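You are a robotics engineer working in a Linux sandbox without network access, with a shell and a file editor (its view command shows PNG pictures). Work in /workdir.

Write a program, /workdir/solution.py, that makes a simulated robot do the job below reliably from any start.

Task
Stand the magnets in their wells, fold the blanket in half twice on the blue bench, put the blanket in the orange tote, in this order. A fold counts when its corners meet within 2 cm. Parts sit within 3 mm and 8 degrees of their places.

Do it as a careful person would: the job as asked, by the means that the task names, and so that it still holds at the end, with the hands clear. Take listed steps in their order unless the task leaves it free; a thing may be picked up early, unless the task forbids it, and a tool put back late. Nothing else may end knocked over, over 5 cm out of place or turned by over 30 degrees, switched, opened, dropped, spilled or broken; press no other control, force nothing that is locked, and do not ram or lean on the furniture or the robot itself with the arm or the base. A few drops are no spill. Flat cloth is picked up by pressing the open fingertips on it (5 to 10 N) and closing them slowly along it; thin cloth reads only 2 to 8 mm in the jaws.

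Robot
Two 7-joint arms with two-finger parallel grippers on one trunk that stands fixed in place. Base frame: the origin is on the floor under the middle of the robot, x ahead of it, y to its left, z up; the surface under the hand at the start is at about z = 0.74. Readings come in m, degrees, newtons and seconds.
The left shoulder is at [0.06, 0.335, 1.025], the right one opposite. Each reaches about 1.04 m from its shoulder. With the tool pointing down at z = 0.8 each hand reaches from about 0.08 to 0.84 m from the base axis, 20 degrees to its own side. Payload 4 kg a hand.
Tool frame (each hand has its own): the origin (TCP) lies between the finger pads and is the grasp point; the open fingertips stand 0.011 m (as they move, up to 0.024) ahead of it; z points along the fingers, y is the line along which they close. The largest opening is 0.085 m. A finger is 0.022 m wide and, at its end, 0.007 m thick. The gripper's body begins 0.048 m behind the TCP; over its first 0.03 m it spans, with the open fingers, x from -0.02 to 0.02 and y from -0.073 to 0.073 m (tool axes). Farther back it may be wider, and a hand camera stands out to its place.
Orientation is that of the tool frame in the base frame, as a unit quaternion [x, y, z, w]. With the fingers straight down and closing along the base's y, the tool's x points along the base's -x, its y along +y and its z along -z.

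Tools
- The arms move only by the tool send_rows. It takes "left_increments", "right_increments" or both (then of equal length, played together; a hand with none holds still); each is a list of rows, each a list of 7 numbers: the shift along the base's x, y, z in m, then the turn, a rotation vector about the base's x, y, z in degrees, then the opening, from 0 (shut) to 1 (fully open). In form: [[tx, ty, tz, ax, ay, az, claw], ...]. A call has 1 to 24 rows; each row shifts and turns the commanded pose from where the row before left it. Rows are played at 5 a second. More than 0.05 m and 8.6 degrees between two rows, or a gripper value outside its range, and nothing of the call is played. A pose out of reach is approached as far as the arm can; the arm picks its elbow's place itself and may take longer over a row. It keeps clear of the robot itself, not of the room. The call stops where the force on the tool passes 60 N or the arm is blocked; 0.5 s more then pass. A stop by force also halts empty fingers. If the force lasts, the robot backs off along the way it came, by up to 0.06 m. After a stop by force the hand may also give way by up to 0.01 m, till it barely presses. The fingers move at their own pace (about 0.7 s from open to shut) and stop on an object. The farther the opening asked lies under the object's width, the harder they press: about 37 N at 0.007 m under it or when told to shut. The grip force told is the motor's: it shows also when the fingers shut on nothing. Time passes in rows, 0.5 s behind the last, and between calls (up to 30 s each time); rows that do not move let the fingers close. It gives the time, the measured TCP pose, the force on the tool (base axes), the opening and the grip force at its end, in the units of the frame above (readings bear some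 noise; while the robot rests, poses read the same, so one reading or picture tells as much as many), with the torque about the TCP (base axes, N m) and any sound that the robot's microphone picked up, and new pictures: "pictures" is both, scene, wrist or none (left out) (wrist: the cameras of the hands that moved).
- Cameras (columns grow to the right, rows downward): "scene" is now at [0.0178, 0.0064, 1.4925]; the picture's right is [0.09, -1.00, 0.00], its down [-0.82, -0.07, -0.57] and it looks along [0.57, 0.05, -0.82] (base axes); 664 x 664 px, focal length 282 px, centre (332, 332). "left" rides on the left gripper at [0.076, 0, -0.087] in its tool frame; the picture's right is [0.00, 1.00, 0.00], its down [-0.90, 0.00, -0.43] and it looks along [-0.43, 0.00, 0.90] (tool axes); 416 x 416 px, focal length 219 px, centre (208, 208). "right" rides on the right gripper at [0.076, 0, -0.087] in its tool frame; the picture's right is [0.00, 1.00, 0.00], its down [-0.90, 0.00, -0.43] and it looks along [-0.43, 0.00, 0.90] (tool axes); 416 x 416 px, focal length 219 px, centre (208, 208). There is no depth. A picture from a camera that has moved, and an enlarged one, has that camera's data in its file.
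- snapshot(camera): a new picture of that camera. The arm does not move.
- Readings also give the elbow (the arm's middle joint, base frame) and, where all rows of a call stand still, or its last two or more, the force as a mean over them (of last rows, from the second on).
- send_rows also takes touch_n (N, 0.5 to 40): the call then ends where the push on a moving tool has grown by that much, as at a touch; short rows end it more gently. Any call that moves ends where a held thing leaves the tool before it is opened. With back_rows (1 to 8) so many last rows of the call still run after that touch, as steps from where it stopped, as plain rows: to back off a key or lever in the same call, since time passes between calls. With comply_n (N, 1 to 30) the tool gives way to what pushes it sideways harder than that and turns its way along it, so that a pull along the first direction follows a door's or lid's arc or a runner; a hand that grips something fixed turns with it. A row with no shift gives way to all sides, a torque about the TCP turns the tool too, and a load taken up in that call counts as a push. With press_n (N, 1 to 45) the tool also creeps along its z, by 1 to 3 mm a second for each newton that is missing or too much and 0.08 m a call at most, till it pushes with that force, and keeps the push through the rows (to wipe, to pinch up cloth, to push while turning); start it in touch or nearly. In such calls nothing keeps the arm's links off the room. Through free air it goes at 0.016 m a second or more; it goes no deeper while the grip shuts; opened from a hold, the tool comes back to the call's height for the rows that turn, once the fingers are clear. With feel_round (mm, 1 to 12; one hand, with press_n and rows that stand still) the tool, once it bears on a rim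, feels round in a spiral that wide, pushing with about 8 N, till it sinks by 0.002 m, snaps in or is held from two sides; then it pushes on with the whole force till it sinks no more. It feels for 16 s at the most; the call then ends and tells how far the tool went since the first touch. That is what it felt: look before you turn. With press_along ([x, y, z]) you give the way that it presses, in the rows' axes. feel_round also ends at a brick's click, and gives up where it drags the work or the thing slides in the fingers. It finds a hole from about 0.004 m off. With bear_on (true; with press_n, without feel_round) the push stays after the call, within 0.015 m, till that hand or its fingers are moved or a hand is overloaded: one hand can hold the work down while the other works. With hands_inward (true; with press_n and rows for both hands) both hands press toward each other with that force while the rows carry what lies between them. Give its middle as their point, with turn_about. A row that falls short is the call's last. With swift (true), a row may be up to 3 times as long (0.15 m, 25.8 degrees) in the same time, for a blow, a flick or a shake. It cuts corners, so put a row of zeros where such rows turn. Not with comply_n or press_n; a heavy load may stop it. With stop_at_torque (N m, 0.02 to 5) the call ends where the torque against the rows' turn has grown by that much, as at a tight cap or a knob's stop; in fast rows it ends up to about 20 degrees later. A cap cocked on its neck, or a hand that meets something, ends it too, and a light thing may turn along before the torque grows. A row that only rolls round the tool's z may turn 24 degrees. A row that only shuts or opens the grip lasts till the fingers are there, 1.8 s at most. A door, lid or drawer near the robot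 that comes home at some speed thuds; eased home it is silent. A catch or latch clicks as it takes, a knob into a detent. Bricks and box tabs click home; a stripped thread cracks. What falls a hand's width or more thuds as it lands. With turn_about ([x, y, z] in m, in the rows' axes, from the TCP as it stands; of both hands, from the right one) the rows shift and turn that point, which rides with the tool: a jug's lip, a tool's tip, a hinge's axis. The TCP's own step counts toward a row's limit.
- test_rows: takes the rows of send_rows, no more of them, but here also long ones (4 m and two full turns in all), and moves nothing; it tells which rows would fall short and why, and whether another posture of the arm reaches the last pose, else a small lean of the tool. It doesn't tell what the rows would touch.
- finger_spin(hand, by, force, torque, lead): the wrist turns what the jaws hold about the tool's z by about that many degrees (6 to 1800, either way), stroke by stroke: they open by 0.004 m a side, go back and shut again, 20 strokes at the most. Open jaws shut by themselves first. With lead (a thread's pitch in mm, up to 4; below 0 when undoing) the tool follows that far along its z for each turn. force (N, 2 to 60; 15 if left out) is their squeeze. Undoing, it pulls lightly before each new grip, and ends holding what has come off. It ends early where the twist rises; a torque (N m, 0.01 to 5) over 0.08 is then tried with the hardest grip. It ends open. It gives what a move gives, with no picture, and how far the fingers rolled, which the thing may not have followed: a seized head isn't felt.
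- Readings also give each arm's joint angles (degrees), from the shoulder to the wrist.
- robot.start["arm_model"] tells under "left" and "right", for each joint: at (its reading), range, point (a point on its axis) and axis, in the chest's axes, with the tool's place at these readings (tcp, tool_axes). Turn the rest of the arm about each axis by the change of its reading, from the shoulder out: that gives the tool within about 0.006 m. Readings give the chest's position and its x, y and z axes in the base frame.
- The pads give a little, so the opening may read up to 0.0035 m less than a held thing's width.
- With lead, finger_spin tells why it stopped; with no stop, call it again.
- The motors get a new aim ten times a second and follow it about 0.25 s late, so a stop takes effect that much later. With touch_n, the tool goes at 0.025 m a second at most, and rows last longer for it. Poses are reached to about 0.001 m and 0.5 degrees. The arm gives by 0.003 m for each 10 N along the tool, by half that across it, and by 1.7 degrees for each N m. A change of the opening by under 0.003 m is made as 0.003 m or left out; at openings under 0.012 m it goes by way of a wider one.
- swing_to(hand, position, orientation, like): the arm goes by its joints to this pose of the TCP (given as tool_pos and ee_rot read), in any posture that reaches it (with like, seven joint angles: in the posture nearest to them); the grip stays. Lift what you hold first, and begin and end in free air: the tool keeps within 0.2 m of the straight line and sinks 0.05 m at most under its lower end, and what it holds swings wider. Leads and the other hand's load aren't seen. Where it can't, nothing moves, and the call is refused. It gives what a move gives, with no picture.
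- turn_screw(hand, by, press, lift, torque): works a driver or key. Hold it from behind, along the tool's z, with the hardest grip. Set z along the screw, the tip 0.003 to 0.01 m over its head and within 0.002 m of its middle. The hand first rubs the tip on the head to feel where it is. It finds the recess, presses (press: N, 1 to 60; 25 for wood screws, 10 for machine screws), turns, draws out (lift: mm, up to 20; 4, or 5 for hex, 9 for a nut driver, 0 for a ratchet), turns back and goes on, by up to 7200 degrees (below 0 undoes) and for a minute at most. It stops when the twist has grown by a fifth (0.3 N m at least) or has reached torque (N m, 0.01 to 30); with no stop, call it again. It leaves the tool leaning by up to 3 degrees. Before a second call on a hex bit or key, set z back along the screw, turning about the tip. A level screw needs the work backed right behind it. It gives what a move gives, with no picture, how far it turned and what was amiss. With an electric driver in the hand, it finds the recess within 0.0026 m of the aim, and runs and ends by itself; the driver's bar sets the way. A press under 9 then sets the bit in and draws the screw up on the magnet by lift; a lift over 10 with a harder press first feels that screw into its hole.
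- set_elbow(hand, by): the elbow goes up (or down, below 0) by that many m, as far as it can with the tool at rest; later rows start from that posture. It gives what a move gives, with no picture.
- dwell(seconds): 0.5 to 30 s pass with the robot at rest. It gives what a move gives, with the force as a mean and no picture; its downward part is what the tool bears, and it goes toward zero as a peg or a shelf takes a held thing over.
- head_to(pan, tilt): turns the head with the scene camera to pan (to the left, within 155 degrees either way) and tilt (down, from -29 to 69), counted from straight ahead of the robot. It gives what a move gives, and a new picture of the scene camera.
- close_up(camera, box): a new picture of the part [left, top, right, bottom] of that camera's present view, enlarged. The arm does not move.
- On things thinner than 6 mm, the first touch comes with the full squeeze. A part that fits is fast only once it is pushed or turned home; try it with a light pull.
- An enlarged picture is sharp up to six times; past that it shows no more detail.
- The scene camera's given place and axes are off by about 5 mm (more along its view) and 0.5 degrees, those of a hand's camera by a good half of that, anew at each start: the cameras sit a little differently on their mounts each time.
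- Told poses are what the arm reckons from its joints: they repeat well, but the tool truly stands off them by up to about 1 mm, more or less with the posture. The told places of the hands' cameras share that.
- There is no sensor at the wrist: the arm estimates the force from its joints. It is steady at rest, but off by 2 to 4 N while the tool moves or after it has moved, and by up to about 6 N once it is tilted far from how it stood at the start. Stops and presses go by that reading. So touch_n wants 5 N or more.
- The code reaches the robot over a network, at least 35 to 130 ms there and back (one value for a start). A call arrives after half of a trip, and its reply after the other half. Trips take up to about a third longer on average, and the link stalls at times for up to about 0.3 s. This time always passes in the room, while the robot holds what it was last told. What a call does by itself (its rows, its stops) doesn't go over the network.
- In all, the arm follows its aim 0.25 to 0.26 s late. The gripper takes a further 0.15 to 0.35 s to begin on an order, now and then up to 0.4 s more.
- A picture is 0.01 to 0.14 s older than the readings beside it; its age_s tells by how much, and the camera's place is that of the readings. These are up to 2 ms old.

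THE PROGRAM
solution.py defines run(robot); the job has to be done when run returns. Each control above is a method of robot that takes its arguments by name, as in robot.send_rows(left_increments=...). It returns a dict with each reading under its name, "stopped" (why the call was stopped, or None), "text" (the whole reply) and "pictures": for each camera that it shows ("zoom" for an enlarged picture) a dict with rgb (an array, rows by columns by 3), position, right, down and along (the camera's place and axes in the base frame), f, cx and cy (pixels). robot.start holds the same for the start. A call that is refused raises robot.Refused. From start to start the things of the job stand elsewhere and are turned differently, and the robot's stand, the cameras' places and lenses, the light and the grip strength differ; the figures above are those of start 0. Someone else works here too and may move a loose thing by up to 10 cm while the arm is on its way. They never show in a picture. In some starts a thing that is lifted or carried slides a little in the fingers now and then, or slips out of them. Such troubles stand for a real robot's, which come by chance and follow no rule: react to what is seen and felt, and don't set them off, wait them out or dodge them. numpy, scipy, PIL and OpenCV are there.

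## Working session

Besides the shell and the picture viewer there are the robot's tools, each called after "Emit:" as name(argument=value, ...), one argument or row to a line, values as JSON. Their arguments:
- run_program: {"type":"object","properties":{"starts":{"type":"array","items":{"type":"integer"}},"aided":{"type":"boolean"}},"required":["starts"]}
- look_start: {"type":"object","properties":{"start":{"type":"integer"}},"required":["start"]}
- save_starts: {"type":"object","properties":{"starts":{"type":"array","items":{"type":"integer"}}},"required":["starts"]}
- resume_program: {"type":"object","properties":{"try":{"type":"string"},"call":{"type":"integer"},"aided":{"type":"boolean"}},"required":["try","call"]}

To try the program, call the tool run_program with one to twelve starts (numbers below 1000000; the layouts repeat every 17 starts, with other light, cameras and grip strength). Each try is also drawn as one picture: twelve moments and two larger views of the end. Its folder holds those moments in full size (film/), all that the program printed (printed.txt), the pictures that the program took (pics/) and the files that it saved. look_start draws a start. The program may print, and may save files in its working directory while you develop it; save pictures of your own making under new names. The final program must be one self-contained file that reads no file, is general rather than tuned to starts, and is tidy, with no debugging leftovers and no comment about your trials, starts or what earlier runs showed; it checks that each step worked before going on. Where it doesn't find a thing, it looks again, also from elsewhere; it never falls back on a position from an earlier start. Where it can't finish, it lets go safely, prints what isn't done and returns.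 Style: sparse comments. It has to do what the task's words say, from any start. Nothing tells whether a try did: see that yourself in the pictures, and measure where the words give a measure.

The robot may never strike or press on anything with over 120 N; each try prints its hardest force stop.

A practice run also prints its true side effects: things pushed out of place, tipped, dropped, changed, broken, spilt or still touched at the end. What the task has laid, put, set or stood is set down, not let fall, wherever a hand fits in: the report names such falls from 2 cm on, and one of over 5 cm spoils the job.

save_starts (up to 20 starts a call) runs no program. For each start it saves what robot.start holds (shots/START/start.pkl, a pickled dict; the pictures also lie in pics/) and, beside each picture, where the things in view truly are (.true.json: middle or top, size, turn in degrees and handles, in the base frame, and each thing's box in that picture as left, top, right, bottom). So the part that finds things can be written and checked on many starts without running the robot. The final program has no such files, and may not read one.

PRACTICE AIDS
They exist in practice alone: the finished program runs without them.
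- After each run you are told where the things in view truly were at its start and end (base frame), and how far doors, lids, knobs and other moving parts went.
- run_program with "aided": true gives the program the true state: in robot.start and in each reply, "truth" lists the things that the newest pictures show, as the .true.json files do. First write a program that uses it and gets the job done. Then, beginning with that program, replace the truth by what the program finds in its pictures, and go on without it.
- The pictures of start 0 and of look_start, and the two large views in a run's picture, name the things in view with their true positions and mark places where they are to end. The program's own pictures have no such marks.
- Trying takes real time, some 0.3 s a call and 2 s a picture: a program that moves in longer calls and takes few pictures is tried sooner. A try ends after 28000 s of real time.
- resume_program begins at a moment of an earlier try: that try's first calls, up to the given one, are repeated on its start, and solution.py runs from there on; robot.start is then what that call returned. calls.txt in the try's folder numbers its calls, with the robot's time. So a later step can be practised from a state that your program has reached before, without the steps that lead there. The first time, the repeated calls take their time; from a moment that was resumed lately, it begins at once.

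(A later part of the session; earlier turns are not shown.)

Emit:
run_program(
  starts=[0,1,2,4,7,9,13,15],
  aided=true,
)

```text
start 0: the program ran to its end; ended at 78 s after 29 calls; force stops 0; side effects: spark blanket is still touched; picture: runs/006_start0/film.png
truly, at the start (base frame, m): magnet middle [0.465, -0.28, 0.757], turned -68.0 degrees; magnet middle [0.524, -0.27, 0.757], turned -90.0 degrees; magnet middle [0.585, -0.275, 0.757], turned -85.0 degrees; magnet middle [0.642, -0.289, 0.757], turned -78.0 degrees; magnet middle [0.853, -0.202, 0.757], turned 141.0 degrees; blanket middle [0.613, 0.373, 0.76], its own corners [[0.459, 0.328, 0.741], [0.58, 0.3, 0.741], [0.656, 0.43, 0.741], [0.667, 0.32, 0.741]], 25% lying open; orange tote top [0.647, -0.115, 0.744], turned -90.0 degrees; small wire spool middle [0.55, -0.478, 0.769], turned -90.0 degrees; spool washer middle [0.66, -0.435, 0.745], turned -90.0 degrees; tote middle [0.62, -0.115, 0.756], turned -90.0 degrees; brake disc middle [0.66, -0.51, 0.745], turned -90.0 degrees; brake spring middle [0.71, -0.575, 0.75], turned -90.0 degrees
truly, at the end (base frame, m): magnet middle [0.465, -0.28, 0.757], turned -68.0 degrees; magnet middle [0.524, -0.27, 0.757], turned -90.0 degrees; magnet middle [0.585, -0.275, 0.757], turned -85.0 degrees; magnet middle [0.642, -0.289, 0.757], turned -78.0 degrees; magnet middle [0.853, -0.202, 0.757], turned 141.0 degrees; blanket middle [0.709, 0.198, 1.313], its own corners [[0.7, 0.209, 1.411], [0.677, 0.138, 1.337], [0.745, 0.187, 1.065], [0.691, 0.177, 1.106]], 8% lying open; blue bench top [0.725, 0.384, 0.74], turned 90.0 degrees; orange tote top [0.647, -0.115, 0.744], turned -90.0 degrees; tote middle [0.62,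 -0.115, 0.756], turned -90.0 degrees

start 1: the program ran to its end; ended at 204 s after 66 calls; force stops 0; side effects: spark blanket is still touched; picture: runs/006_start1/film.png
truly, at the start (base frame, m): magnet middle [0.575, -0.422, 0.757], turned 58.0 degrees; magnet middle [0.352, -0.42, 0.757], turned 84.0 degrees; magnet middle [0.464, -0.437, 0.757], turned -59.0 degrees; magnet middle [0.646, -0.451, 0.757], turned -143.0 degrees; magnet middle [0.78, -0.303, 0.757], turned -150.0 degrees; blanket middle [0.621, 0.149, 0.76], its own corners [[0.463, 0.176, 0.741], [0.582, 0.106, 0.741], [0.682, 0.225, 0.746], [0.626, 0.102, 0.741]], 23% lying open; blue bench top [0.625, 0.234, 0.74], turned 90.0 degrees; orange tote top [0.548, -0.265, 0.744], turned -90.0 degrees; spool washer middle [0.56, -0.585, 0.745], turned -90.0 degrees; small wire spool middle [0.45, -0.628, 0.769], turned -90.0 degrees; tote middle [0.52, -0.265, 0.756], turned -90.0 degrees; brake disc middle [0.56, -0.66, 0.745], turned -90.0 degrees; brake spring middle [0.61, -0.725, 0.75], turned -90.0 degrees; wing nut middle [0.61, -0.795, 0.75], turned -90.0 degrees
truly, at the end (base frame, m): magnet middle [0.575, -0.422, 0.757], turned 58.0 degrees; magnet middle [0.352, -0.42, 0.757], turned 84.0 degrees; magnet middle [0.464, -0.437, 0.757], turned -59.0 degrees; magnet middle [0.646, -0.451, 0.757], turned -143.0 degrees; magnet middle [0.78, -0.303, 0.757], turned -150.0 degrees; blanket middle [0.66, 0.043, 1.37], its own corners [[0.658, 0.046, 1.54], [0.624, 0.074, 1.371], [0.669, 0.01, 1.107], [0.627, 0.096, 1.184]], 8% lying open; blue bench top [0.625, 0.234, 0.74], turned 90.0 degrees; orange tote top [0.548, -0.265, 0.744], turned -90.0 degrees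; tote middle [0.52, -0.265, 0.756], turned -90.0 degrees

start 2: the program ran to its end; ended at 117 s after 33 calls; force stops 0; side effects: spark blanket is still touched; picture: runs/006_start2/film.png
truly, at the start (base frame, m): magnet middle [0.494, -0.23, 0.757], turned -92.0 degrees; magnet middle [0.55, -0.253, 0.757], turned 2.0 degrees; magnet middle [0.622, -0.236, 0.757], turned -80.0 degrees; magnet middle [0.886, -0.148, 0.757], turned -121.0 degrees; magnet middle [0.778, -0.253, 0.757], turned -119.0 degrees; blanket middle [0.64, 0.321, 0.765], its own corners [[0.501, 0.353, 0.741], [0.606, 0.287, 0.741], [0.72, 0.382, 0.741], [0.679, 0.27, 0.756]], 19% lying open; blue bench top [0.725, 0.434, 0.74], turned 90.0 degrees; orange tote top [0.648, -0.065, 0.744], turned -90.0 degrees; tote middle [0.62, -0.065, 0.756], turned -90.0 degrees; small wire spool middle [0.55, -0.428, 0.769], turned -90.0 degrees; spool washer middle [0.66, -0.385, 0.745], turned -90.0 degrees; brake disc middle [0.66, -0.46, 0.745], turned -90.0 degrees; brake spring middle [0.71, -0.525, 0.75], turned -90.0 degrees
truly, at the end (base frame, m): magnet middle [0.494, -0.23, 0.757], turned -92.0 degrees; magnet middle [0.55, -0.253, 0.757], turned 2.0 degrees; magnet middle [0.622, -0.236, 0.757], turned -80.0 degrees; magnet middle [0.886, -0.148, 0.757], turned -121.0 degrees; magnet middle [0.778, -0.253, 0.757], turned -119.0 degrees; blanket middle [0.611, 0.233, 1.351], its own corners [[0.629, 0.231, 1.556], [0.558, 0.196, 1.391], [0.624, 0.225, 1.074], [0.689, 0.239, 1.172]], 8% lying open; blue bench top [0.725, 0.434, 0.74], turned 90.0 degrees; orange tote top [0.648, -0.065, 0.744], turned -90.0 degrees; fire grate middle [0.48, 0.7, 0.752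], turned 0.0 degrees; flue top middle [0.6, 0.697, 0.75], turned -90.0 degrees; firebrick liner middle [0.74, 0.674, 0.803], turned -90.0 degrees; firebrick liner middle [0.74, 0.726, 0.803], turned -90.0 degrees; liner comb middle [0.74, 0.7, 0.752], turned -90.0 degrees

start 4: the program ran to its end; ended at 59 s after 17 calls; force stops 0; side effects: spark blanket is still touched; picture: runs/006_start4/film.png
truly, at the start (base frame, m): magnet middle [0.118, -0.632, 0.757], turned -135.0 degrees; magnet middle [0.089, -0.683, 0.757], turned 15.0 degrees; magnet middle [0.174, -0.711, 0.757], turned -128.0 degrees; magnet middle [0.056, -0.618, 0.757], turned 143.0 degrees; magnet middle [0.293, -0.823, 0.757], turned 54.0 degrees; blanket middle [0.622, -0.399, 0.764], its own corners [[0.52, -0.291, 0.741], [0.562, -0.413, 0.741], [0.712, -0.373, 0.751], [0.617, -0.429, 0.775]], 20% lying open; blue bench top [0.749, -0.347, 0.74], turned 45.0 degrees; orange tote top [0.341, -0.645, 0.744], turned -135.0 degrees; small wire spool middle [0.015, -0.833, 0.769], turned -135.0 degrees; spool washer middle [0.124, -0.88, 0.745], turned -135.0 degrees; tote middle [0.322, -0.626, 0.756], turned -135.0 degrees; brake disc middle [0.071, -0.933, 0.745], turned -135.0 degrees
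truly, at the end (base frame, m): magnet middle [0.118, -0.632, 0.757], turned -135.0 degrees; magnet middle [0.089, -0.683, 0.757], turned 15.0 degrees; magnet middle [0.174, -0.711, 0.757], turned -128.0 degrees; magnet middle [0.056, -0.618, 0.757], turned 143.0 degrees; magnet middle [0.293, -0.823, 0.757], turned 54.0 degrees; blanket middle [0.632, -0.241, 1.359], its own corners [[0.632, -0.231, 1.533], [0.64, -0.198, 1.319], [0.621, -0.254, 1.087], [0.584, -0.195, 1.206]], 9% lying open; blue bench top [0.749, -0.347, 0.74], turned 45.0 degrees; orange tote top [0.341, -0.645, 0.744], turned -135.0 degrees; tote middle [0.322, -0.626, 0.756], turned -135.0 degrees

start 7: the program ran to its end; ended at 125 s after 42 calls; force stops 0; side effects: spark blanket is still touched; picture: runs/006_start7/film.png
truly, at the start (base frame, m): magnet middle [0.383, -0.619, 0.757], turned -81.0 degrees; magnet middle [0.45, -0.63, 0.757], turned -93.0 degrees; magnet middle [0.521, -0.64, 0.757], turned -110.0 degrees; magnet middle [0.626, -0.649, 0.757], turned 128.0 degrees; magnet middle [0.79, -0.635, 0.757], turned 82.0 degrees; blanket middle [0.647, -0.032, 0.764], its own corners [[0.502, -0.005, 0.741], [0.597, -0.083, 0.741], [0.716, 0.001, 0.743], [0.658, -0.046, 0.776]], 22% lying open; blue bench top [0.625, 0.034, 0.74], turned 90.0 degrees; orange tote top [0.548, -0.465, 0.744], turned -90.0 degrees; tote middle [0.52, -0.465, 0.756], turned -90.0 degrees; spool washer middle [0.56, -0.785, 0.745], turned -90.0 degrees; small wire spool middle [0.45, -0.828, 0.769], turned -90.0 degrees; fire grate middle [0.38, 0.3, 0.752], turned 0.0 degrees; brake disc middle [0.56, -0.86, 0.745], turned -90.0 degrees; flue top middle [0.5, 0.297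, 0.75], turned -90.0 degrees
truly, at the end (base frame, m): magnet middle [0.383, -0.619, 0.757], turned -81.0 degrees; magnet middle [0.45, -0.63, 0.757], turned -93.0 degrees; magnet middle [0.521, -0.64, 0.757], turned -110.0 degrees; magnet middle [0.626, -0.649, 0.757], turned 128.0 degrees; magnet middle [0.79, -0.635, 0.757], turned 82.0 degrees; blanket middle [0.647, 0.012, 1.376], its own corners [[0.62, 0.036, 1.54], [0.629, 0.013, 1.314], [0.702, -0.017, 1.109], [0.735, 0.053, 1.251]], 8% lying open; blue bench top [0.625, 0.034, 0.74], turned 90.0 degrees; orange tote top [0.548, -0.465, 0.744], turned -90.0 degrees

start 9: the program ran to its end; ended at 172 s after 58 calls; force stops 0; side effects: spark blanket is still touched; picture: runs/006_start9/film.png
truly, at the start (base frame, m): magnet middle [0.514, -0.682, 0.757], turned -70.0 degrees; magnet middle [0.336, -0.682, 0.757], turned 54.0 degrees; magnet middle [0.782, -0.639, 0.757], turned -75.0 degrees; magnet middle [0.451, -0.679, 0.757], turned 142.0 degrees; magnet middle [0.697, -0.604, 0.757], turned -121.0 degrees; blanket middle [0.542, -0.132, 0.761], its own corners [[0.39, -0.113, 0.741], [0.503, -0.157, 0.741], [0.607, -0.084, 0.741], [0.527, -0.178, 0.744]], 23% lying open; blue bench top [0.575, -0.016, 0.74], turned 90.0 degrees; orange tote top [0.497, -0.515, 0.744], turned -90.0 degrees; tote middle [0.47, -0.515, 0.756], turned -90.0 degrees; fire grate middle [0.33, 0.25, 0.752], turned 0.0 degrees; spool washer middle [0.51, -0.835, 0.745], turned -90.0 degrees; flue top middle [0.45, 0.247, 0.75], turned -90.0 degrees; firebrick liner middle [0.59, 0.224, 0.803], turned -90.0 degrees; small wire spool middle [0.4, -0.878, 0.769], turned -90.0 degrees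; firebrick liner middle [0.59, 0.276, 0.803], turned -90.0 degrees; brake disc middle [0.51, -0.91, 0.745], turned -90.0 degrees
truly, at the end (base frame, m): magnet middle [0.514, -0.682, 0.757], turned -70.0 degrees; magnet middle [0.336, -0.682, 0.757], turned 54.0 degrees; magnet middle [0.782, -0.639, 0.757], turned -75.0 degrees; magnet middle [0.451, -0.679, 0.757], turned 142.0 degrees; magnet middle [0.697, -0.604, 0.757], turned -121.0 degrees; blanket middle [0.655, -0.013, 1.382], its own corners [[0.673, -0.02, 1.119], [0.611, 0.019, 1.184], [0.667, -0.01, 1.533], [0.62, 0.053, 1.386]], 8% lying open; blue bench top [0.575, -0.016, 0.74], turned 90.0 degrees; orange tote top [0.497, -0.515, 0.744], turned -90.0 degrees

start 13: the program ran to its end; ended at 75 s after 22 calls; force stops 0; side effects: spark blanket is still touched; picture: runs/006_start13/film.png
truly, at the start (base frame, m): magnet middle [0.593, -0.337, 0.757], turned -62.0 degrees; magnet middle [0.446, -0.322, 0.757], turned 61.0 degrees; magnet middle [0.514, -0.332, 0.757], turned -58.0 degrees; magnet middle [0.847, -0.289, 0.757], turned -79.0 degrees; magnet middle [0.764, -0.321, 0.757], turned -75.0 degrees; blanket middle [0.657, 0.248, 0.761], its own corners [[0.514, 0.231, 0.741], [0.618, 0.191, 0.741], [0.706, 0.341, 0.741], [0.697, 0.222, 0.785]], 21% lying open; blue bench top [0.725, 0.334, 0.74], turned 90.0 degrees; orange tote top [0.648, -0.165, 0.744], turned -90.0 degrees; tote middle [0.62, -0.165, 0.756], turned -90.0 degrees; small wire spool middle [0.55, -0.528, 0.769], turned -90.0 degrees; spool washer middle [0.66, -0.485, 0.745], turned -90.0 degrees; brake disc middle [0.66, -0.56, 0.745], turned -90.0 degrees; brake spring middle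 [0.71, -0.625, 0.75], turned -90.0 degrees
truly, at the end (base frame, m): magnet middle [0.593, -0.337, 0.757], turned -62.0 degrees; magnet middle [0.446, -0.322, 0.757], turned 61.0 degrees; magnet middle [0.514, -0.332, 0.757], turned -58.0 degrees; magnet middle [0.847, -0.289, 0.757], turned -79.0 degrees; magnet middle [0.764, -0.321, 0.757], turned -75.0 degrees; blanket middle [0.681, 0.116, 1.206], its own corners [[0.664, -0.152, 1.229], [0.692, 0.073, 1.026], [0.668, 0.398, 1.23], [0.684, 0.169, 1.043]], 12% lying open; blue bench top [0.725, 0.334, 0.74], turned 90.0 degrees; orange tote top [0.648, -0.165, 0.744], turned -90.0 degrees

start 15: the program ran to its end; ended at 58 s after 14 calls; force stops 0; side effects: spark blanket is still touched; picture: runs/006_start15/film.png
truly, at the start (base frame, m): magnet middle [0.505, -0.431, 0.757], turned -141.0 degrees; magnet middle [0.909, -0.353, 0.757], turned -84.0 degrees; magnet middle [0.585, -0.427, 0.757], turned -69.0 degrees; magnet middle [0.679, -0.433, 0.757], turned -93.0 degrees; magnet middle [0.749, -0.461, 0.757], turned -172.0 degrees; blanket middle [0.625, 0.162, 0.761], its own corners [[0.487, 0.107, 0.741], [0.625, 0.114, 0.741], [0.644, 0.267, 0.752], [0.639, 0.113, 0.741]], 22% lying open; blue bench top [0.725, 0.234, 0.74], turned 90.0 degrees; orange tote top [0.647, -0.265, 0.744], turned -90.0 degrees; tote middle [0.62, -0.265, 0.756], turned -90.0 degrees; small wire spool middle [0.55, -0.628, 0.769], turned -90.0 degrees; spool washer middle [0.66, -0.585, 0.745], turned -90.0 degrees; brake disc middle [0.66, -0.66, 0.745], turned -90.0 degrees
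truly, at the end (base frame, m): magnet middle [0.505, -0.431, 0.757], turned -141.0 degrees; magnet middle [0.909, -0.353, 0.757], turned -84.0 degrees; magnet middle [0.585, -0.427, 0.757], turned -69.0 degrees; magnet middle [0.679, -0.433, 0.757], turned -93.0 degrees; magnet middle [0.749, -0.461, 0.757], turned -172.0 degrees; blanket middle [0.685, 0.063, 1.215], its own corners [[0.657, -0.223, 1.232], [0.658, -0.031, 1.059], [0.651, 0.346, 1.263], [0.71, 0.138, 1.043]], 16% lying open; blue bench top [0.725, 0.234, 0.74], turned 90.0 degrees; orange tote top [0.647, -0.265, 0.744], turned -90.0 degrees
```

```bash
cd /workdir; for s in 0 1 2 4 7 9 13 15; do echo == $s; grep "^##\|     > [lr]\|Setback\|Error" runs/006_start$s/log.txt | tail -n +2 | grep -v Traceback | cut -c1-160; grep "^\[" runs/006_start$s/log.txt | tail -2 | head -1| cut -c1-70; grep "  c " runs/006_start$s/log.txt | tail -1; done
```

```text
== 0
    raise Setback('could not catch the hanging end')
<run_path>.Setback: could not catch the hanging end
[28] send_rows catch_lowest<hold_diagonal<_run_code t=78.0 real=276  |
     c [[0.7, 0.209, 1.411], [0.677, 0.138, 1.337], [0.746, 0.187, 1.065], [0.691, 0.177, 1.106]] open 0.08 top 1.508
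== 1
## length 0.48466239011128986
## length 0.4990999999999999
## length 0.493903552033758
## length 0.4877853466159414
## length 0.4592102495209591
    raise Setback('could not catch the hanging end')
<run_path>.Setback: could not catch the hanging end
[65] send_rows catch_lowest<hold_diagonal<_run_code t=204.2 real=794  
     c [[0.658, 0.046, 1.54], [0.624, 0.074, 1.371], [0.669, 0.01, 1.107], [0.627, 0.096, 1.184]] open 0.08 top 1.604
== 2
## length 0.5055874556575288
## length 0.46051075264511865
## length 0.5028615983227773
     > left hand out of reach, approached as far as the arm can: row 9 (row 9: joint 1 at its end (1 is at the shoulder); short by 0.004 m and 2.0 degrees)
    raise Setback('a hand did not get to its place')
<run_path>.Setback: a hand did not get to its place
[32] send_rows view_from<lowest_end<catch_lowest t=116.9 real=500 left
     c [[0.629, 0.231, 1.556], [0.558, 0.196, 1.391], [0.624, 0.225, 1.074], [0.689, 0.239, 1.172]] open 0.08 top 1.602
== 4
## length 0.49598717308292706
     > right hand out of reach, approached as far as the arm can: row 8 (row 8: joint 4 at its end (1 is at the shoulder); short by 0.037 m and 6.0 degrees)
    raise Setback('a hand did not get to its place')
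<run_path>.Setback: a hand did not get to its place
[16] send_rows view_from<lowest_end<catch_lowest t=59.1 real=185 right
     c [[0.632, -0.231, 1.533], [0.64, -0.198, 1.319], [0.621, -0.253, 1.087], [0.584, -0.195, 1.206]] open 0.09 top 1.603
== 7
## length 0.4790000000000001
## length 0.4970854603498147
    raise Setback('could not catch the hanging end')
<run_path>.Setback: could not catch the hanging end
[41] send_rows catch_lowest<hold_diagonal<_run_code t=124.8 real=551  
     c [[0.62, 0.036, 1.54], [0.629, 0.013, 1.314], [0.703, -0.017, 1.109], [0.735, 0.054, 1.251]] open 0.08 top 1.612
== 9
## length 0.4750549344331281
## length 0.4611594331325102
## length 0.48742253768944677
## length 0.4784963846030079
    raise Setback('could not catch the hanging end')
<run_path>.Setback: could not catch the hanging end
[57] send_rows catch_lowest<hold_diagonal<_run_code t=171.6 real=690  
     c [[0.673, -0.021, 1.119], [0.611, 0.019, 1.184], [0.667, -0.01, 1.533], [0.62, 0.053, 1.386]] open 0.08 top 1.615
== 13
## length 0.5059166138410716
## length 0.5143963953537181
## span 0.5443066902192721
[21] send_rows stretch<hold_diagonal<_run_code t=74.6 real=268  | l [0
     c [[0.664, -0.152, 1.229], [0.688, 0.073, 1.025], [0.668, 0.398, 1.23], [0.684, 0.168, 1.044]] open 0.13 top 1.281
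== 15
## length 0.5212074793390911
## span 0.5581787447693172
[13] send_rows stretch<hold_diagonal<_run_code t=57.9 real=156  | l [0
     c [[0.657, -0.223, 1.232], [0.663, -0.03, 1.059], [0.651, 0.346, 1.263], [0.71, 0.138, 1.043]] open 0.17 top 1.286
```

```bash
cd /workdir && ls dev runs && cat dev/core.py
```

```text
dev:
base0.py
base1.py
bench_truth.py
chk_plan.py
cloth.py
core.py
dbg.py
e1.py
e2.py
e3.py
mont.py
t1.py

runs:
002_start4
003_start0
004_start0
004_start2
004_start4
004_start9
005_start0
005_start1
005_start13
005_start9
006_start0
006_start1
006_start13
006_start15
006_start2
006_start4
006_start7
006_start9
"""Stand the magnets in their wells, fold the blanket twice, and lay it in the tote."""
import itertools
import math

import cv2
import numpy as np
from scipy import ndimage, optimize
from scipy.spatial.transform import Rotation

HANDS = ('left', 'right')
SIDE = {'left': 1, 'right': -1}
OTHER = {'left': 'right', 'right': 'left'}
UP = np.array([0.0, 0.0, 1.0])

SHOULDER = {h: np.array([0.06, 0.335 * SIDE[h], 1.025]) for h in HANDS}
UPPER_ARM, FOREARM, WRIST_TO_TIP = 0.421, 0.314, 0.333
TIP = 0.024
STROKE = 0.085
TOP = 0.74


class Setback(Exception):
    """A step did not work out."""


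# ---------------------------------------------------------------- geometry
# A pose is [x, y, z, heading, tilt]: the place of the shut fingertips, the way
# the hand's camera faces, and the lean of the fingers from straight down to that way.

def norm(v):
    return np.linalg.norm(v, axis=-1)


def unit(v):
    return v / norm(v)[..., None]


def way(degrees):
    a = np.radians(degrees)
    return np.stack([np.cos(a), np.sin(a), np.zeros_like(a)], -1)


def heading(v):
    return np.degrees(np.arctan2(v[..., 1], v[..., 0]))


def wrap(degrees):
    return (degrees + 180) % 360 - 180


def at(p, z):
    q = np.array(p, float)
    q[..., 2] = z
    return q


def pose(p, az, tilt):
    p = np.asarray(p, float)
    return np.stack(np.broadcast_arrays(p[..., 0], p[..., 1], p[..., 2], az, tilt), -1)


def moved(q, by):
    return q + np.r_[by, 0, 0]


def axes(q):
    t = np.radians(q[..., 4:5])
    f = way(q[..., 3])
    x, z = f * np.cos(t) + UP * np.sin(t), f * np.sin(t) - UP * np.cos(t)
    return x, np.cross(z, x), z


def rotation(q):
    return Rotation.from_matrix(np.stack(axes(q), -1))


def outward(hand, p):
    return heading(p[..., :3] - SHOULDER[hand])


def joints(hand, q):
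    """Wrist and raised elbow for a pose."""
    wrist = q[..., :3] - WRIST_TO_TIP * axes(q)[2]
    span = norm(wrist - SHOULDER[hand])[..., None]
    along = (wrist - SHOULDER[hand]) / span
    foot = np.clip((UPPER_ARM ** 2 - FOREARM ** 2 + span ** 2) / (2 * span), 0, UPPER_ARM)
    lift = unit(UP - along[..., 2:] * along)
    return wrist, SHOULDER[hand] + foot * along + np.sqrt(UPPER_ARM ** 2 - foot ** 2) * lift


def strain(hand, q):
    """0 where the arm is at ease, 1 near the end of a joint's range."""
    wrist, elbow = joints(hand, q)
    span = norm(wrist - SHOULDER[hand])
    bend = np.degrees(np.arccos(np.clip((unit(wrist - elbow) * axes(q)[2]).sum(-1), -1, 1)))
    turn = np.abs(wrap(q[..., 3] - outward(hand, wrist)))
    parts = [(span - 0.63) / 0.09, (0.36 - span) / 0.09, (bend - 85) / 27, (turn - 100) / 50]
    return sum(np.maximum(p, 0) ** 2 for p in parts)


def easiest(hand, p, az=None, tilt=25, tilts=(0, 40), swing=0):
    """The least strained pose at each point p, near the wished heading and tilt, and its cost."""
    p = np.asarray(p, float)
    az = outward(hand, p) if az is None else np.broadcast_to(az, p.shape[:-1])
    turns, leans = np.meshgrid(np.arange(-swing, swing + 1, 15), np.arange(tilts[0], tilts[1] + 1, 5))
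    turns, leans = turns.ravel(), leans.ravel()
    q = pose(p[..., None, :], az[..., None] + turns, leans)
    cost = strain(hand, q) + (turns / 150) ** 2 + ((leans - tilt) / 80) ** 2
    best = cost.argmin(-1)[..., None, None]
    return np.take_along_axis(q, best, -2)[..., 0, :], cost.min(-1)


HAND_BALLS = np.array([  # tool x, tool y, distance behind the tips, radius
    [0, 0, 0.02, 0.022], [0, 0.04, 0.075, 0.03], [0, -0.04, 0.075, 0.03], [0, 0, 0.13, 0.045],
    [0.076, 0, 0.125, 0.03], [-0.076, 0, 0.125, 0.03], [0.06, 0, 0.175, 0.045],
    [0, 0, 0.2, 0.045], [0, 0, 0.27, 0.045], [0, 0, 0.333, 0.055]])
RADII = np.r_[HAND_BALLS[:, 3], np.full(7, 0.055)]


def balls(hand, q):
    x, y, z = (a[..., None, :] for a in axes(q))
    wrist, elbow = (a[..., None, :] for a in joints(hand, q))
    s = np.array([0.25, 0.5, 0.75, 1.0])[:, None]
    b = HAND_BALLS
    return np.concatenate([q[..., None, :3] + b[:, :1] * x + b[:, 1:2] * y - b[:, 2:3] * z,
                           wrist + s * (elbow - wrist), elbow + s[:3] * (SHOULDER[hand] - elbow)], -2)


def clearance(poses):
    """Free space between the two arms."""
    a, b = (balls(h, poses[h]) for h in HANDS)
    return (norm(a[..., :, None, :] - b[..., None, :, :]) - RADII[:, None] - RADII).min((-1, -2))


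# ---------------------------------------------------------------- pictures

class View:
    def __init__(self, picture):
        self.rgb = np.asarray(picture['rgb'])
        self.place = np.asarray(picture['position'], float)
        self.axes = np.array([picture['right'], picture['down'], picture['along']], float)
        self.f = picture['f']
        self.centre = np.array([picture['cx'], picture['cy']]) - 0.5
        soft = cv2.GaussianBlur(self.rgb.astype(np.float32), (0, 0), 0.8) + 2
        self.r, self.g, self.b = np.moveaxis(soft, -1, 0)

    def pixel(self, points):
        d = (points - self.place) @ self.axes.T
        return self.centre + self.f * d[..., :2] / np.maximum(d[..., 2:], 1e-3)

    def ray(self, pixels):
        d = (np.asarray(pixels, float) - self.centre) / self.f
        return d @ self.axes[:2] + self.axes[2]

    def ground(self, pixels, z=TOP):
        ray = self.ray(pixels)
        return self.place + ray * (z - self.place[2]) / ray[..., 2:]

    def sample(self, image, points, outside=0.0):
        px = self.pixel(points)
        return ndimage.map_coordinates(image.astype(np.float32), [px[..., 1], px[..., 0]], order=1, cval=outside)

    def yellow(self):
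        return (self.b < 0.8 * self.g) & (self.g > 0.68 * self.r) & (self.g < 0.99 * self.r) & (self.r > 35)

    def blue(self):
        return (self.b > 1.12 * self.r) & (self.g > 1.05 * self.r) & (self.g > 0.8 * self.b) & (self.g > 55)

    def orange(self):
        return (self.g < 0.66 * self.r) & (self.b < 0.9 * self.g) & (self.r > 60)


# ---------------------------------------------------------------- motion

class Arms:
    def __init__(self, robot):
        self.robot = robot
        self.now = robot.start
        self.claw = {h: 1.0 for h in HANDS}

    def call(self, name, **arguments):
        try:
            reply = getattr(self.robot, name)(**arguments)
        except self.robot.Refused as refusal:
            raise Setback(f'{name} was refused: {refusal}') from refusal
        if 'left_tool_pos' in reply:
            self.now = reply
        return reply

    def look(self, camera):
        return View(self.call('snapshot', camera=camera)['pictures'][camera])

    def zoom(self, camera, view, point, half):
        """An enlarged picture of the part of a view that lies round a point."""
        size = view.rgb.shape[0]
        half = int(min(half, size // 2))
        x, y = np.clip(view.pixel(point), half, size - half).astype(int).tolist()
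        reply = self.call('close_up', camera=camera, box=[x - half, y - half, x + half, y + half])
        return View(reply['pictures']['zoom'])

    def gap(self, hand):
        return self.now[hand + '_finger_gap']

    def holds(self, hand):
        return self.claw[hand] == 0 and self.gap(hand) > 0.0006

    def turned(self, hand):
        return Rotation.from_quat(self.now[hand + '_ee_rot'])

    def tip(self, hand):
        return np.array(self.now[hand + '_tool_pos']) + self.turned(hand).apply([0, 0, TIP])

    def pose(self, hand):
        _, y, z = self.turned(hand).as_matrix().T
        az = heading(y) + 90
        return pose(self.tip(hand), wrap(az), math.degrees(math.atan2(z @ way(az), -z[2])))

    def play(self, rows, pictures='none', **options):
        count = len(next(iter(rows.values())))
        for i in range(0, count, 24):
            part = {h + '_increments': np.asarray(r[i:i + 24], float).tolist() for h, r in rows.items()}
            reply = self.call('send_rows', pictures=pictures if i + 24 >= count else 'none', **part, **options)
            if reply['stopped']:
                break
        return reply

    def route(self, ways, step, ease):
        """Poses of both hands, row by row, along the given waypoints."""
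        knots = {}
        for h, points in ways.items():
            k = np.array([self.pose(h), *points])
            out = outward(h, k)
            k[:, 3] = out + wrap(k[:, 3] - out)
            knots[h] = k
        legs = [np.diff(k, axis=0) for k in knots.values()]
        length = np.max([np.maximum(norm(d[:, :3]) / step, norm(d[:, 3:]) / 7.5) for d in legs], 0)
        marks = np.r_[0, np.cumsum(length + 1e-6)]
        pace = np.ones(math.ceil(marks[-1]))
        if ease and len(pace) > 1:
            pace = np.r_[0.25, 0.6, pace[1:], 0.6, 0.25]
        times = np.r_[0, np.cumsum(pace)] / pace.sum() * marks[-1]
        return {h: np.stack([np.interp(times, marks, k[:, i]) for i in range(5)], 1) for h, k in knots.items()}

    def glide(self, ways, step=0.045, rest=0, ease=True, pictures='none', **options):
        """Moves the hands together through their waypoints, and checks that they got there."""
        track = self.route(ways, step, ease)
        room = clearance({h: track.get(h, self.pose(h)) for h in HANDS})
        if room[1:].min() < min(0.0, room[0] - 0.003):
            raise Setback('the arms would meet')
        rows = {}
        for h, q in track.items():
            turn = Rotation.concatenate([self.turned(h), rotation(q[1:])])
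            place = q[:, :3] - turn.apply([0, 0, TIP])
            steps = np.c_[np.diff(place, axis=0), (turn[1:] * turn[:-1].inv()).as_rotvec(degrees=True)]
            steps[:, 3:] /= np.maximum(norm(steps[:, 3:]) / 8.5, 1)[:, None]
            steps = np.r_[steps, np.zeros((rest, 6))]
            rows[h] = np.c_[steps, np.full(len(steps), self.claw[h])]
        reply = self.play(rows, pictures, **options)
        if not options and any(norm(self.tip(h) - q[-1, :3]) > 0.02 for h, q in track.items()):
            raise Setback('a hand did not get to its place')
        return reply

    def go(self, hand, *points, **options):
        return self.glide({hand: points}, **options)

    def view_from(self, hand, *points, rest=0):
        reply = self.go(hand, *points, rest=rest, pictures='wrist')
        return View(reply['pictures'][hand]) if hand in reply['pictures'] else self.look(hand)

    def swing(self, hand, q):
        """Goes by the joints, to a posture with the elbow up and the wrist mid-range."""
        turn = rotation(q)
        like = [-SIDE[hand] * float(outward(hand, q)), 25, 0, 85, 0, 50, 0]
        self.call('swing_to', hand=hand, position=(q[:3] - turn.apply([0, 0, TIP])).tolist(),
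                  orientation=turn.as_quat().tolist(), like=like)

    def grip(self, hands, opening):
        for h in hands:
            self.claw[h] = min(opening / STROKE, 1.0)
        self.play({h: [[0] * 6 + [self.claw[h]]] for h in hands})
```

```bash
cd /workdir && cat dev/bench_truth.py dev/cloth.py dev/dbg.py dev/t1.py dev/mont.py
```

```text
class Bench:
    def __init__(self, tote):
        self.ahead = way(tote['yaw'] + 90.0); self.left = np.cross(UP, self.ahead); self.origin = at(tote['centre'], TOP)
        self.middle = self.origin + 0.42 * self.left
        u, v = np.meshgrid(np.arange(-0.2, 0.42, 0.02), np.arange(0.13, 0.7, 0.02))
        self.spots = self.origin + u.reshape(-1, 1) * self.ahead + v.reshape(-1, 1) * self.left

    def room(self, p):
        u, v = (p[..., :3] - self.origin) @ self.ahead, (p[..., :3] - self.origin) @ self.left
        return np.minimum.reduce([u + 0.21, 0.42 - u, v - 0.118, 0.71 - v])


# ---------------------------------------------------------------- the blanket

SHORT, LONG = 0.35, 0.48
DIAGONAL = math.hypot(SHORT, LONG)
HANG_Z, CATCH_Z, CATCH_TILT = 1.58, 0.985, 95


class Outline:
    """The blanket as one picture shows it, laid onto the bench top."""
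    CELL = 0.0015

    def __init__(self, view, bench, centre, radius=0.45, z=TOP + 0.002):
        ticks = np.arange(-radius, radius, self.CELL)
        self.corner = at(centre, z) - [radius, radius, 0]
        cells = at(centre, z) + np.stack([*np.meshgrid(ticks, ticks), np.zeros((len(ticks),) * 2)], -1)
        warm = (view.r - view.b) / (view.r + view.b)
        mask = (view.sample(warm, cells, -1) > 0.06) & (view.sample(view.g / view.r, cells) > 0.68)
        mask &= (view.sample(view.r, cells) > 35) & (bench.room(cells) > -0.03)
        mask = cv2.morphologyEx(mask.astype(np.uint8), cv2.MORPH_OPEN, np.ones((3, 3), np.uint8))
        rings = cv2.findContours(mask, cv2.RETR_EXTERNAL, cv2.CHAIN_APPROX_NONE)[0]
        ring = max(rings, key=cv2.contourArea, default=None)
        if ring is None or cv2.contourArea(ring) * self.CELL ** 2 < 0.003:
            raise Setback('the blanket is not in view')
        self.mask = cv2.drawContours(np.zeros_like(mask), [ring], -1, 1, -1) > 0
        self.inside = cells[self.mask]
        self.rim = cells[ring[:, 0, 1], ring[:, 0, 0]]
        self.area = self.mask.sum() * self.CELL ** 2
        self.centre = self.inside.mean(0)

    def lobe(self, point, radius=0.04):
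        """The share of a disc round a rim point that is cloth, and the way into the cloth."""
        near = self.inside[norm(self.inside - point) < radius]
        return len(near) * self.CELL ** 2 / (math.pi * radius ** 2), unit(near.mean(0) - point)


class Blanket:
    def __init__(self, arms, bench):
        self.arms, self.bench = arms, bench
        self.plan_hanging()

    def rest_pose(self, hand):
        p = SHOULDER[hand] + 0.5 * way(outward(hand, self.bench.middle) + SIDE[hand] * 40)
        return pose(at(p, 1.06), outward(hand, p), 25)

    def withdraw(self, *hands):
        ways = {}
        for h in hands:
            q = self.arms.pose(h)
            ways[h] = [moved(q, -0.05 * axes(q)[2] + max(0.92 - q[2], 0) * UP), self.rest_pose(h)]
        self.arms.glide(ways)

    def survey(self, hand, centre, height=0.33):
        """The outline from above."""
        eye = at(centre, TOP + height) - 0.03 * way(outward(hand, centre))
        q = easiest(hand, eye, tilts=(0, 70))[0]
        self.arms.claw[hand] = 1.0
        here = self.arms.pose(hand)
        view = self.arms.view_from(hand, moved(here, max(0.88 - here[2], 0) * UP), q)
        return Outline(view, self.bench, centre)

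    def pinch(self, hand, q, opening=0.036):
        """Presses the open fingertips on the cloth and shuts them along it."""
        arms = self.arms
        arms.claw[hand] = opening / STROKE
        arms.go(hand, pose(at(q[:3], TOP + 0.09), *q[3:]), pose(at(q[:3], TOP + 0.008), *q[3:]))
        gaps = np.r_[opening, np.linspace(opening, 0.013, 5), 0]
        rows = np.c_[np.zeros((len(gaps), 6)), gaps / STROKE]
        arms.play({hand: rows}, press_n=7, press_along=[0, 0, -1])
        arms.claw[hand] = 0
        arms.go(hand, moved(arms.pose(hand), 0.02 * UP))
        return arms.holds(hand)

    def take_any(self):
        """Pinches the heap at its most pointed end."""
        arms = self.arms
        centre = self.bench.middle
        hand = min(HANDS, key=lambda h: easiest(h, centre)[1])
        for attempt in range(4):
            outline = self.survey(hand, centre)
            centre = outline.centre
            rim = outline.rim[::8]
            lobes = [outline.lobe(p) for p in rim]
            inward = np.array([d for _, d in lobes])
            q, cost = easiest(hand, rim + (0.03 + 0.012 * attempt) * inward, swing=30)
            cost = cost + 3 * np.array([s for s, _ in lobes]) - 2 * norm(rim - centre) + (self.bench.room(q) < 0.04)
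            if self.pinch(hand, q[cost.argmin()], 0.04 + 0.01 * attempt):
                return hand
        raise Setback('could not pick up the blanket')

    def plan_hanging(self):
        """A place over the free bench where either hand can hold the blanket up for the other."""
        spots = self.bench.spots[self.bench.room(self.bench.spots) > 0.13][::3]
        total = 2 * np.maximum(0.2 - self.bench.room(spots), 0)
        holds, takes = {}, {}
        turns = heading(self.bench.ahead) + np.arange(-67.5, 68, 7.5)
        for h in HANDS:
            holds[h], cost = easiest(h, at(spots, HANG_Z), tilt=70, tilts=(50, 120), swing=60)
            q = pose(at(spots, CATCH_Z)[:, None], turns, CATCH_TILT)
            x, y, z = (np.concatenate([a, np.zeros(a.shape[:-1] + (2,))], -1) for a in axes(q))
            effort = np.max([strain(h, q + d) for d in (0.05 * z, -0.17 * z + 0.06 * y, -0.17 * z - 0.06 * y)], 0)
            effort += (wrap(turns - outward(h, spots)[:, None] + SIDE[h] * 20) / 150) ** 2
            takes[h] = turns[effort.argmin(1)]
            total += cost + effort.min(1)
        best = total.argmin()
        self.axis = spots[best]
        self.hold_pose = {h: holds[h][best] for h in HANDS}
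        self.take_heading = {h: takes[h][best] for h in HANDS}

    def hoist(self, hand):
        arms = self.arms
        q = arms.pose(hand)
        arms.go(hand, moved(q, max(0.95 - q[2], 0) * UP), self.hold_pose[hand])
        if not arms.holds(hand):
            raise Setback('the blanket slipped out')

    def hanging_mask(self, view):
        labels, _ = ndimage.label(view.yellow())
        x = view.pixel(at(self.axis, view.place[2] + 0.1))[0]
        strip = labels[:6, max(int(x) - 110, 0):int(x) + 110]
        counts = np.bincount(strip.ravel(), minlength=2)[1:]
        return ndimage.binary_dilation(np.isin(labels, 1 + np.flatnonzero(counts > 12)))

    def lowest_end(self, taker):
        """The lowest end of the hanging blanket, carved out of two views from the side."""
        arms, holder = self.arms, OTHER[taker]
        arms.claw[taker] = 1.0
        front = pose(at(self.axis, CATCH_Z), self.take_heading[taker], CATCH_TILT)
        _, y, z = axes(front)
        posts = [moved(front, -0.17 * z + s * y) for s in (-0.06, 0.06)]
        ticks = np.arange(-0.13, 0.131, 0.004)
        for _ in range(4):
            posts.sort(key=lambda q: norm(q[:3] - arms.tip(taker)))
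            views = [arms.view_from(taker, posts[0], rest=3), arms.view_from(taker, posts[1])]
            levels = views[0].place[2] + np.arange(-0.06, 0.1, 0.003)
            cells = at(self.axis, 0) + np.stack(np.meshgrid(ticks, ticks, levels), -1).reshape(-1, 3)
            for view in views:
                cells = cells[view.sample(self.hanging_mask(view), cells) > 0.5]
            if len(cells) > 60:
                low = np.sort(cells[:, 2])[2]
                end = cells[cells[:, 2] < low + 0.005].mean(0)
                for rise in (0.01, 0.02):
                    layer = cells[(abs(cells[:, 2] - low - rise) < 0.004) & (norm((cells - end)[:, :2]) < 0.03)]
                    end = layer.mean(0) if len(layer) else end
                return at(end, low + 0.022), arms.tip(holder)[2] - low
            arms.go(holder, moved(arms.pose(holder), -0.12 * UP))
        raise Setback('the hanging blanket is not in view')

    def catch_lowest(self, taker):
        """Takes the lowest end with the free hand; gives the length that hung."""
        arms = self.arms
        for _ in range(3):
            end, length = self.lowest_end(taker)
            q = pose(end, self.take_heading[taker], CATCH_TILT)
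            z = axes(q)[2]
            arms.go(taker, moved(q, -0.07 * z), moved(q, 0.02 * z), step=0.03)
            arms.grip([taker], 0)
            if arms.holds(taker):
                return length
            arms.grip([taker], STROKE)
            arms.go(taker, moved(q, -0.12 * z))
        raise Setback('could not catch the hanging end')

    def pair(self, centre, forward, width, tilt=45, tilts=(0, 90), swing=45):
        """Poses of both hands side by side, and their cost."""
        side = way(forward + 90)
        both = {h: easiest(h, centre + SIDE[h] * width / 2 * side, None, tilt, tilts, swing) for h in HANDS}
        return {h: both[h][0] for h in HANDS}, sum(both[h][1] for h in HANDS)

    def level(self, width):
        """Brings the two held ends to the same height, side by side."""
        arms = self.arms
        turns = heading(self.bench.ahead) + np.arange(-45.0, 46, 15)
        poses, cost = self.pair(at(self.axis, 1.25), turns, width, tilt=55)
        best = (cost + ((turns - heading(self.bench.ahead)) / 100) ** 2).argmin()
        arms.glide({h: [poses[h][best]] for h in HANDS})
        return turns[best]

    def stretch(self, most):
        """Draws the hands apart until the cloth is taut; gives the span."""
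        arms = self.arms
        line = arms.tip('left') - arms.tip('right')
        more = max(most - norm(line), 0.004) / 2 * unit(line)
        arms.glide({h: [moved(arms.pose(h), SIDE[h] * more)] for h in HANDS}, step=0.01, ease=False, touch_n=7)
        if not all(arms.holds(h) for h in HANDS):
            raise Setback('the blanket slipped out')
        return norm(arms.tip('left') - arms.tip('right'))

    def hold_diagonal(self):
        """Hand over hand, by the lowest end, until two opposite corners are held."""
        arms = self.arms
        holder = self.take_any()
        for _ in range(6):
            taker = OTHER[holder]
            self.hoist(holder)
            length = self.catch_lowest(taker)
            print('length', length)
            if length > DIAGONAL - 0.08:
                self.level(length - 0.07)
                span = self.stretch(DIAGONAL + 0.02)
                print('span', span)
                return span
            self.level(min(length - 0.08, 0.34))
            arms.grip([holder], STROKE)
            self.withdraw(holder)
            holder = taker
        raise Setback('found no two opposite corners')


import time as _time, traceback as _tb, builtins as _bi, json as _json
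np.set_printoptions(precision=3, suppress=True, linewidth=220)
_LOG = open('log.txt', 'w', buffering=1)
def print(*a):
    _LOG.write('## ' + ' '.join(map(str, a)) + '\n')

class Spy:
    def __init__(s, robot):
        s.r = robot; s.start = robot.start; s.Refused = robot.Refused; s.n = 0; s.truth = {}; s.note(robot.start); s.t0 = _time.time(); s.last = None
    def note(s, r):
        for t in r.get('truth') or []: s.truth[t['name']] = t
    def corners(s): return np.array(s.truth['blanket']['own_corners'])
    def __getattr__(s, name):
        def f(**k):
            r = getattr(s.r, name)(**k); s.n += 1; s.note(r)
            who = '<'.join(x.name for x in _tb.extract_stack()[::-1] if x.name not in ('f', 'call', 'play', 'glide', 'go', '<module>', 'run', '<listcomp>', '<dictcomp>'))
            who = '<'.join(who.split('<')[:3])
            line = f'[{s.n}] {name} {who} t={r.get("time")} real={_time.time()-s.t0:.0f} {"+".join(r.get("pictures") or {})}'
            if 'time' in r:
                for h in HANDS:
                    if h + '_increments' in k or k.get('hand') == h:
                        tip = np.array(r[h + '_tool_pos']) + Rotation.from_quat(r[h + '_ee_rot']).apply([0, 0, TIP])
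                        line += f' | {h[0]} {tip} F{r[h+"_ft_force"]} gap {r[h+"_finger_gap"]} g{r[h+"_grasp_force"]} q{np.round(r[h+"_joint angles"]).astype(int)}'
            _LOG.write(line + '\n')
            for l in r['text'].split('\n'):
                if not l.startswith(('left_', 'right_', 'time', 'chest', 'head pan', 'left joints', 'right joints', 'taken', 'stops so far')): _LOG.write('     > ' + l[:200] + '\n')
            if 'blanket' in s.truth and s.truth['blanket']['own_corners'] != s.last:
                s.last = s.truth['blanket']['own_corners']
                _LOG.write(f'     c {s.last} open {s.truth["blanket"]["lies_open"]} top {s.truth["blanket"]["top_z"]}\n')
            return r
        return f

def run(robot):
    robot = Spy(robot)
    try:
        arms = Arms(robot)
        bench = Bench(robot.truth['tote'])
        b = Blanket(arms, bench)
        print(b.axis, b.hold_pose, b.take_heading)
        for h in HANDS: arms.swing(h, b.rest_pose(h))
        b.hold_diagonal()
        arms.look('scene')
    except Exception:
        print(_tb.format_exc())
        arms.look('scene')
import sys
from PIL import Image, ImageDraw
def mont(files, out, cols=4, size=480):
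    rows=(len(files)+cols-1)//cols
    W=Image.new('RGB',(cols*size,rows*size))
    for i,f in enumerate(files):
        im=Image.open(f).convert('RGB'); im.thumbnail((size,size)) if max(im.size)>size else None
        k=size/max(im.size); im=im.resize((int(im.size[0]*k),int(im.size[1]*k)),Image.LANCZOS)
        ImageDraw.Draw(im).text((4,4),f.split('/')[-1],fill='red')
        W.paste(im,((i%cols)*size,(i//cols)*size))
    W.save(out)
if __name__=='__main__':
    mont(sys.argv[4:],sys.argv[1],int(sys.argv[2]),int(sys.argv[3]))
```

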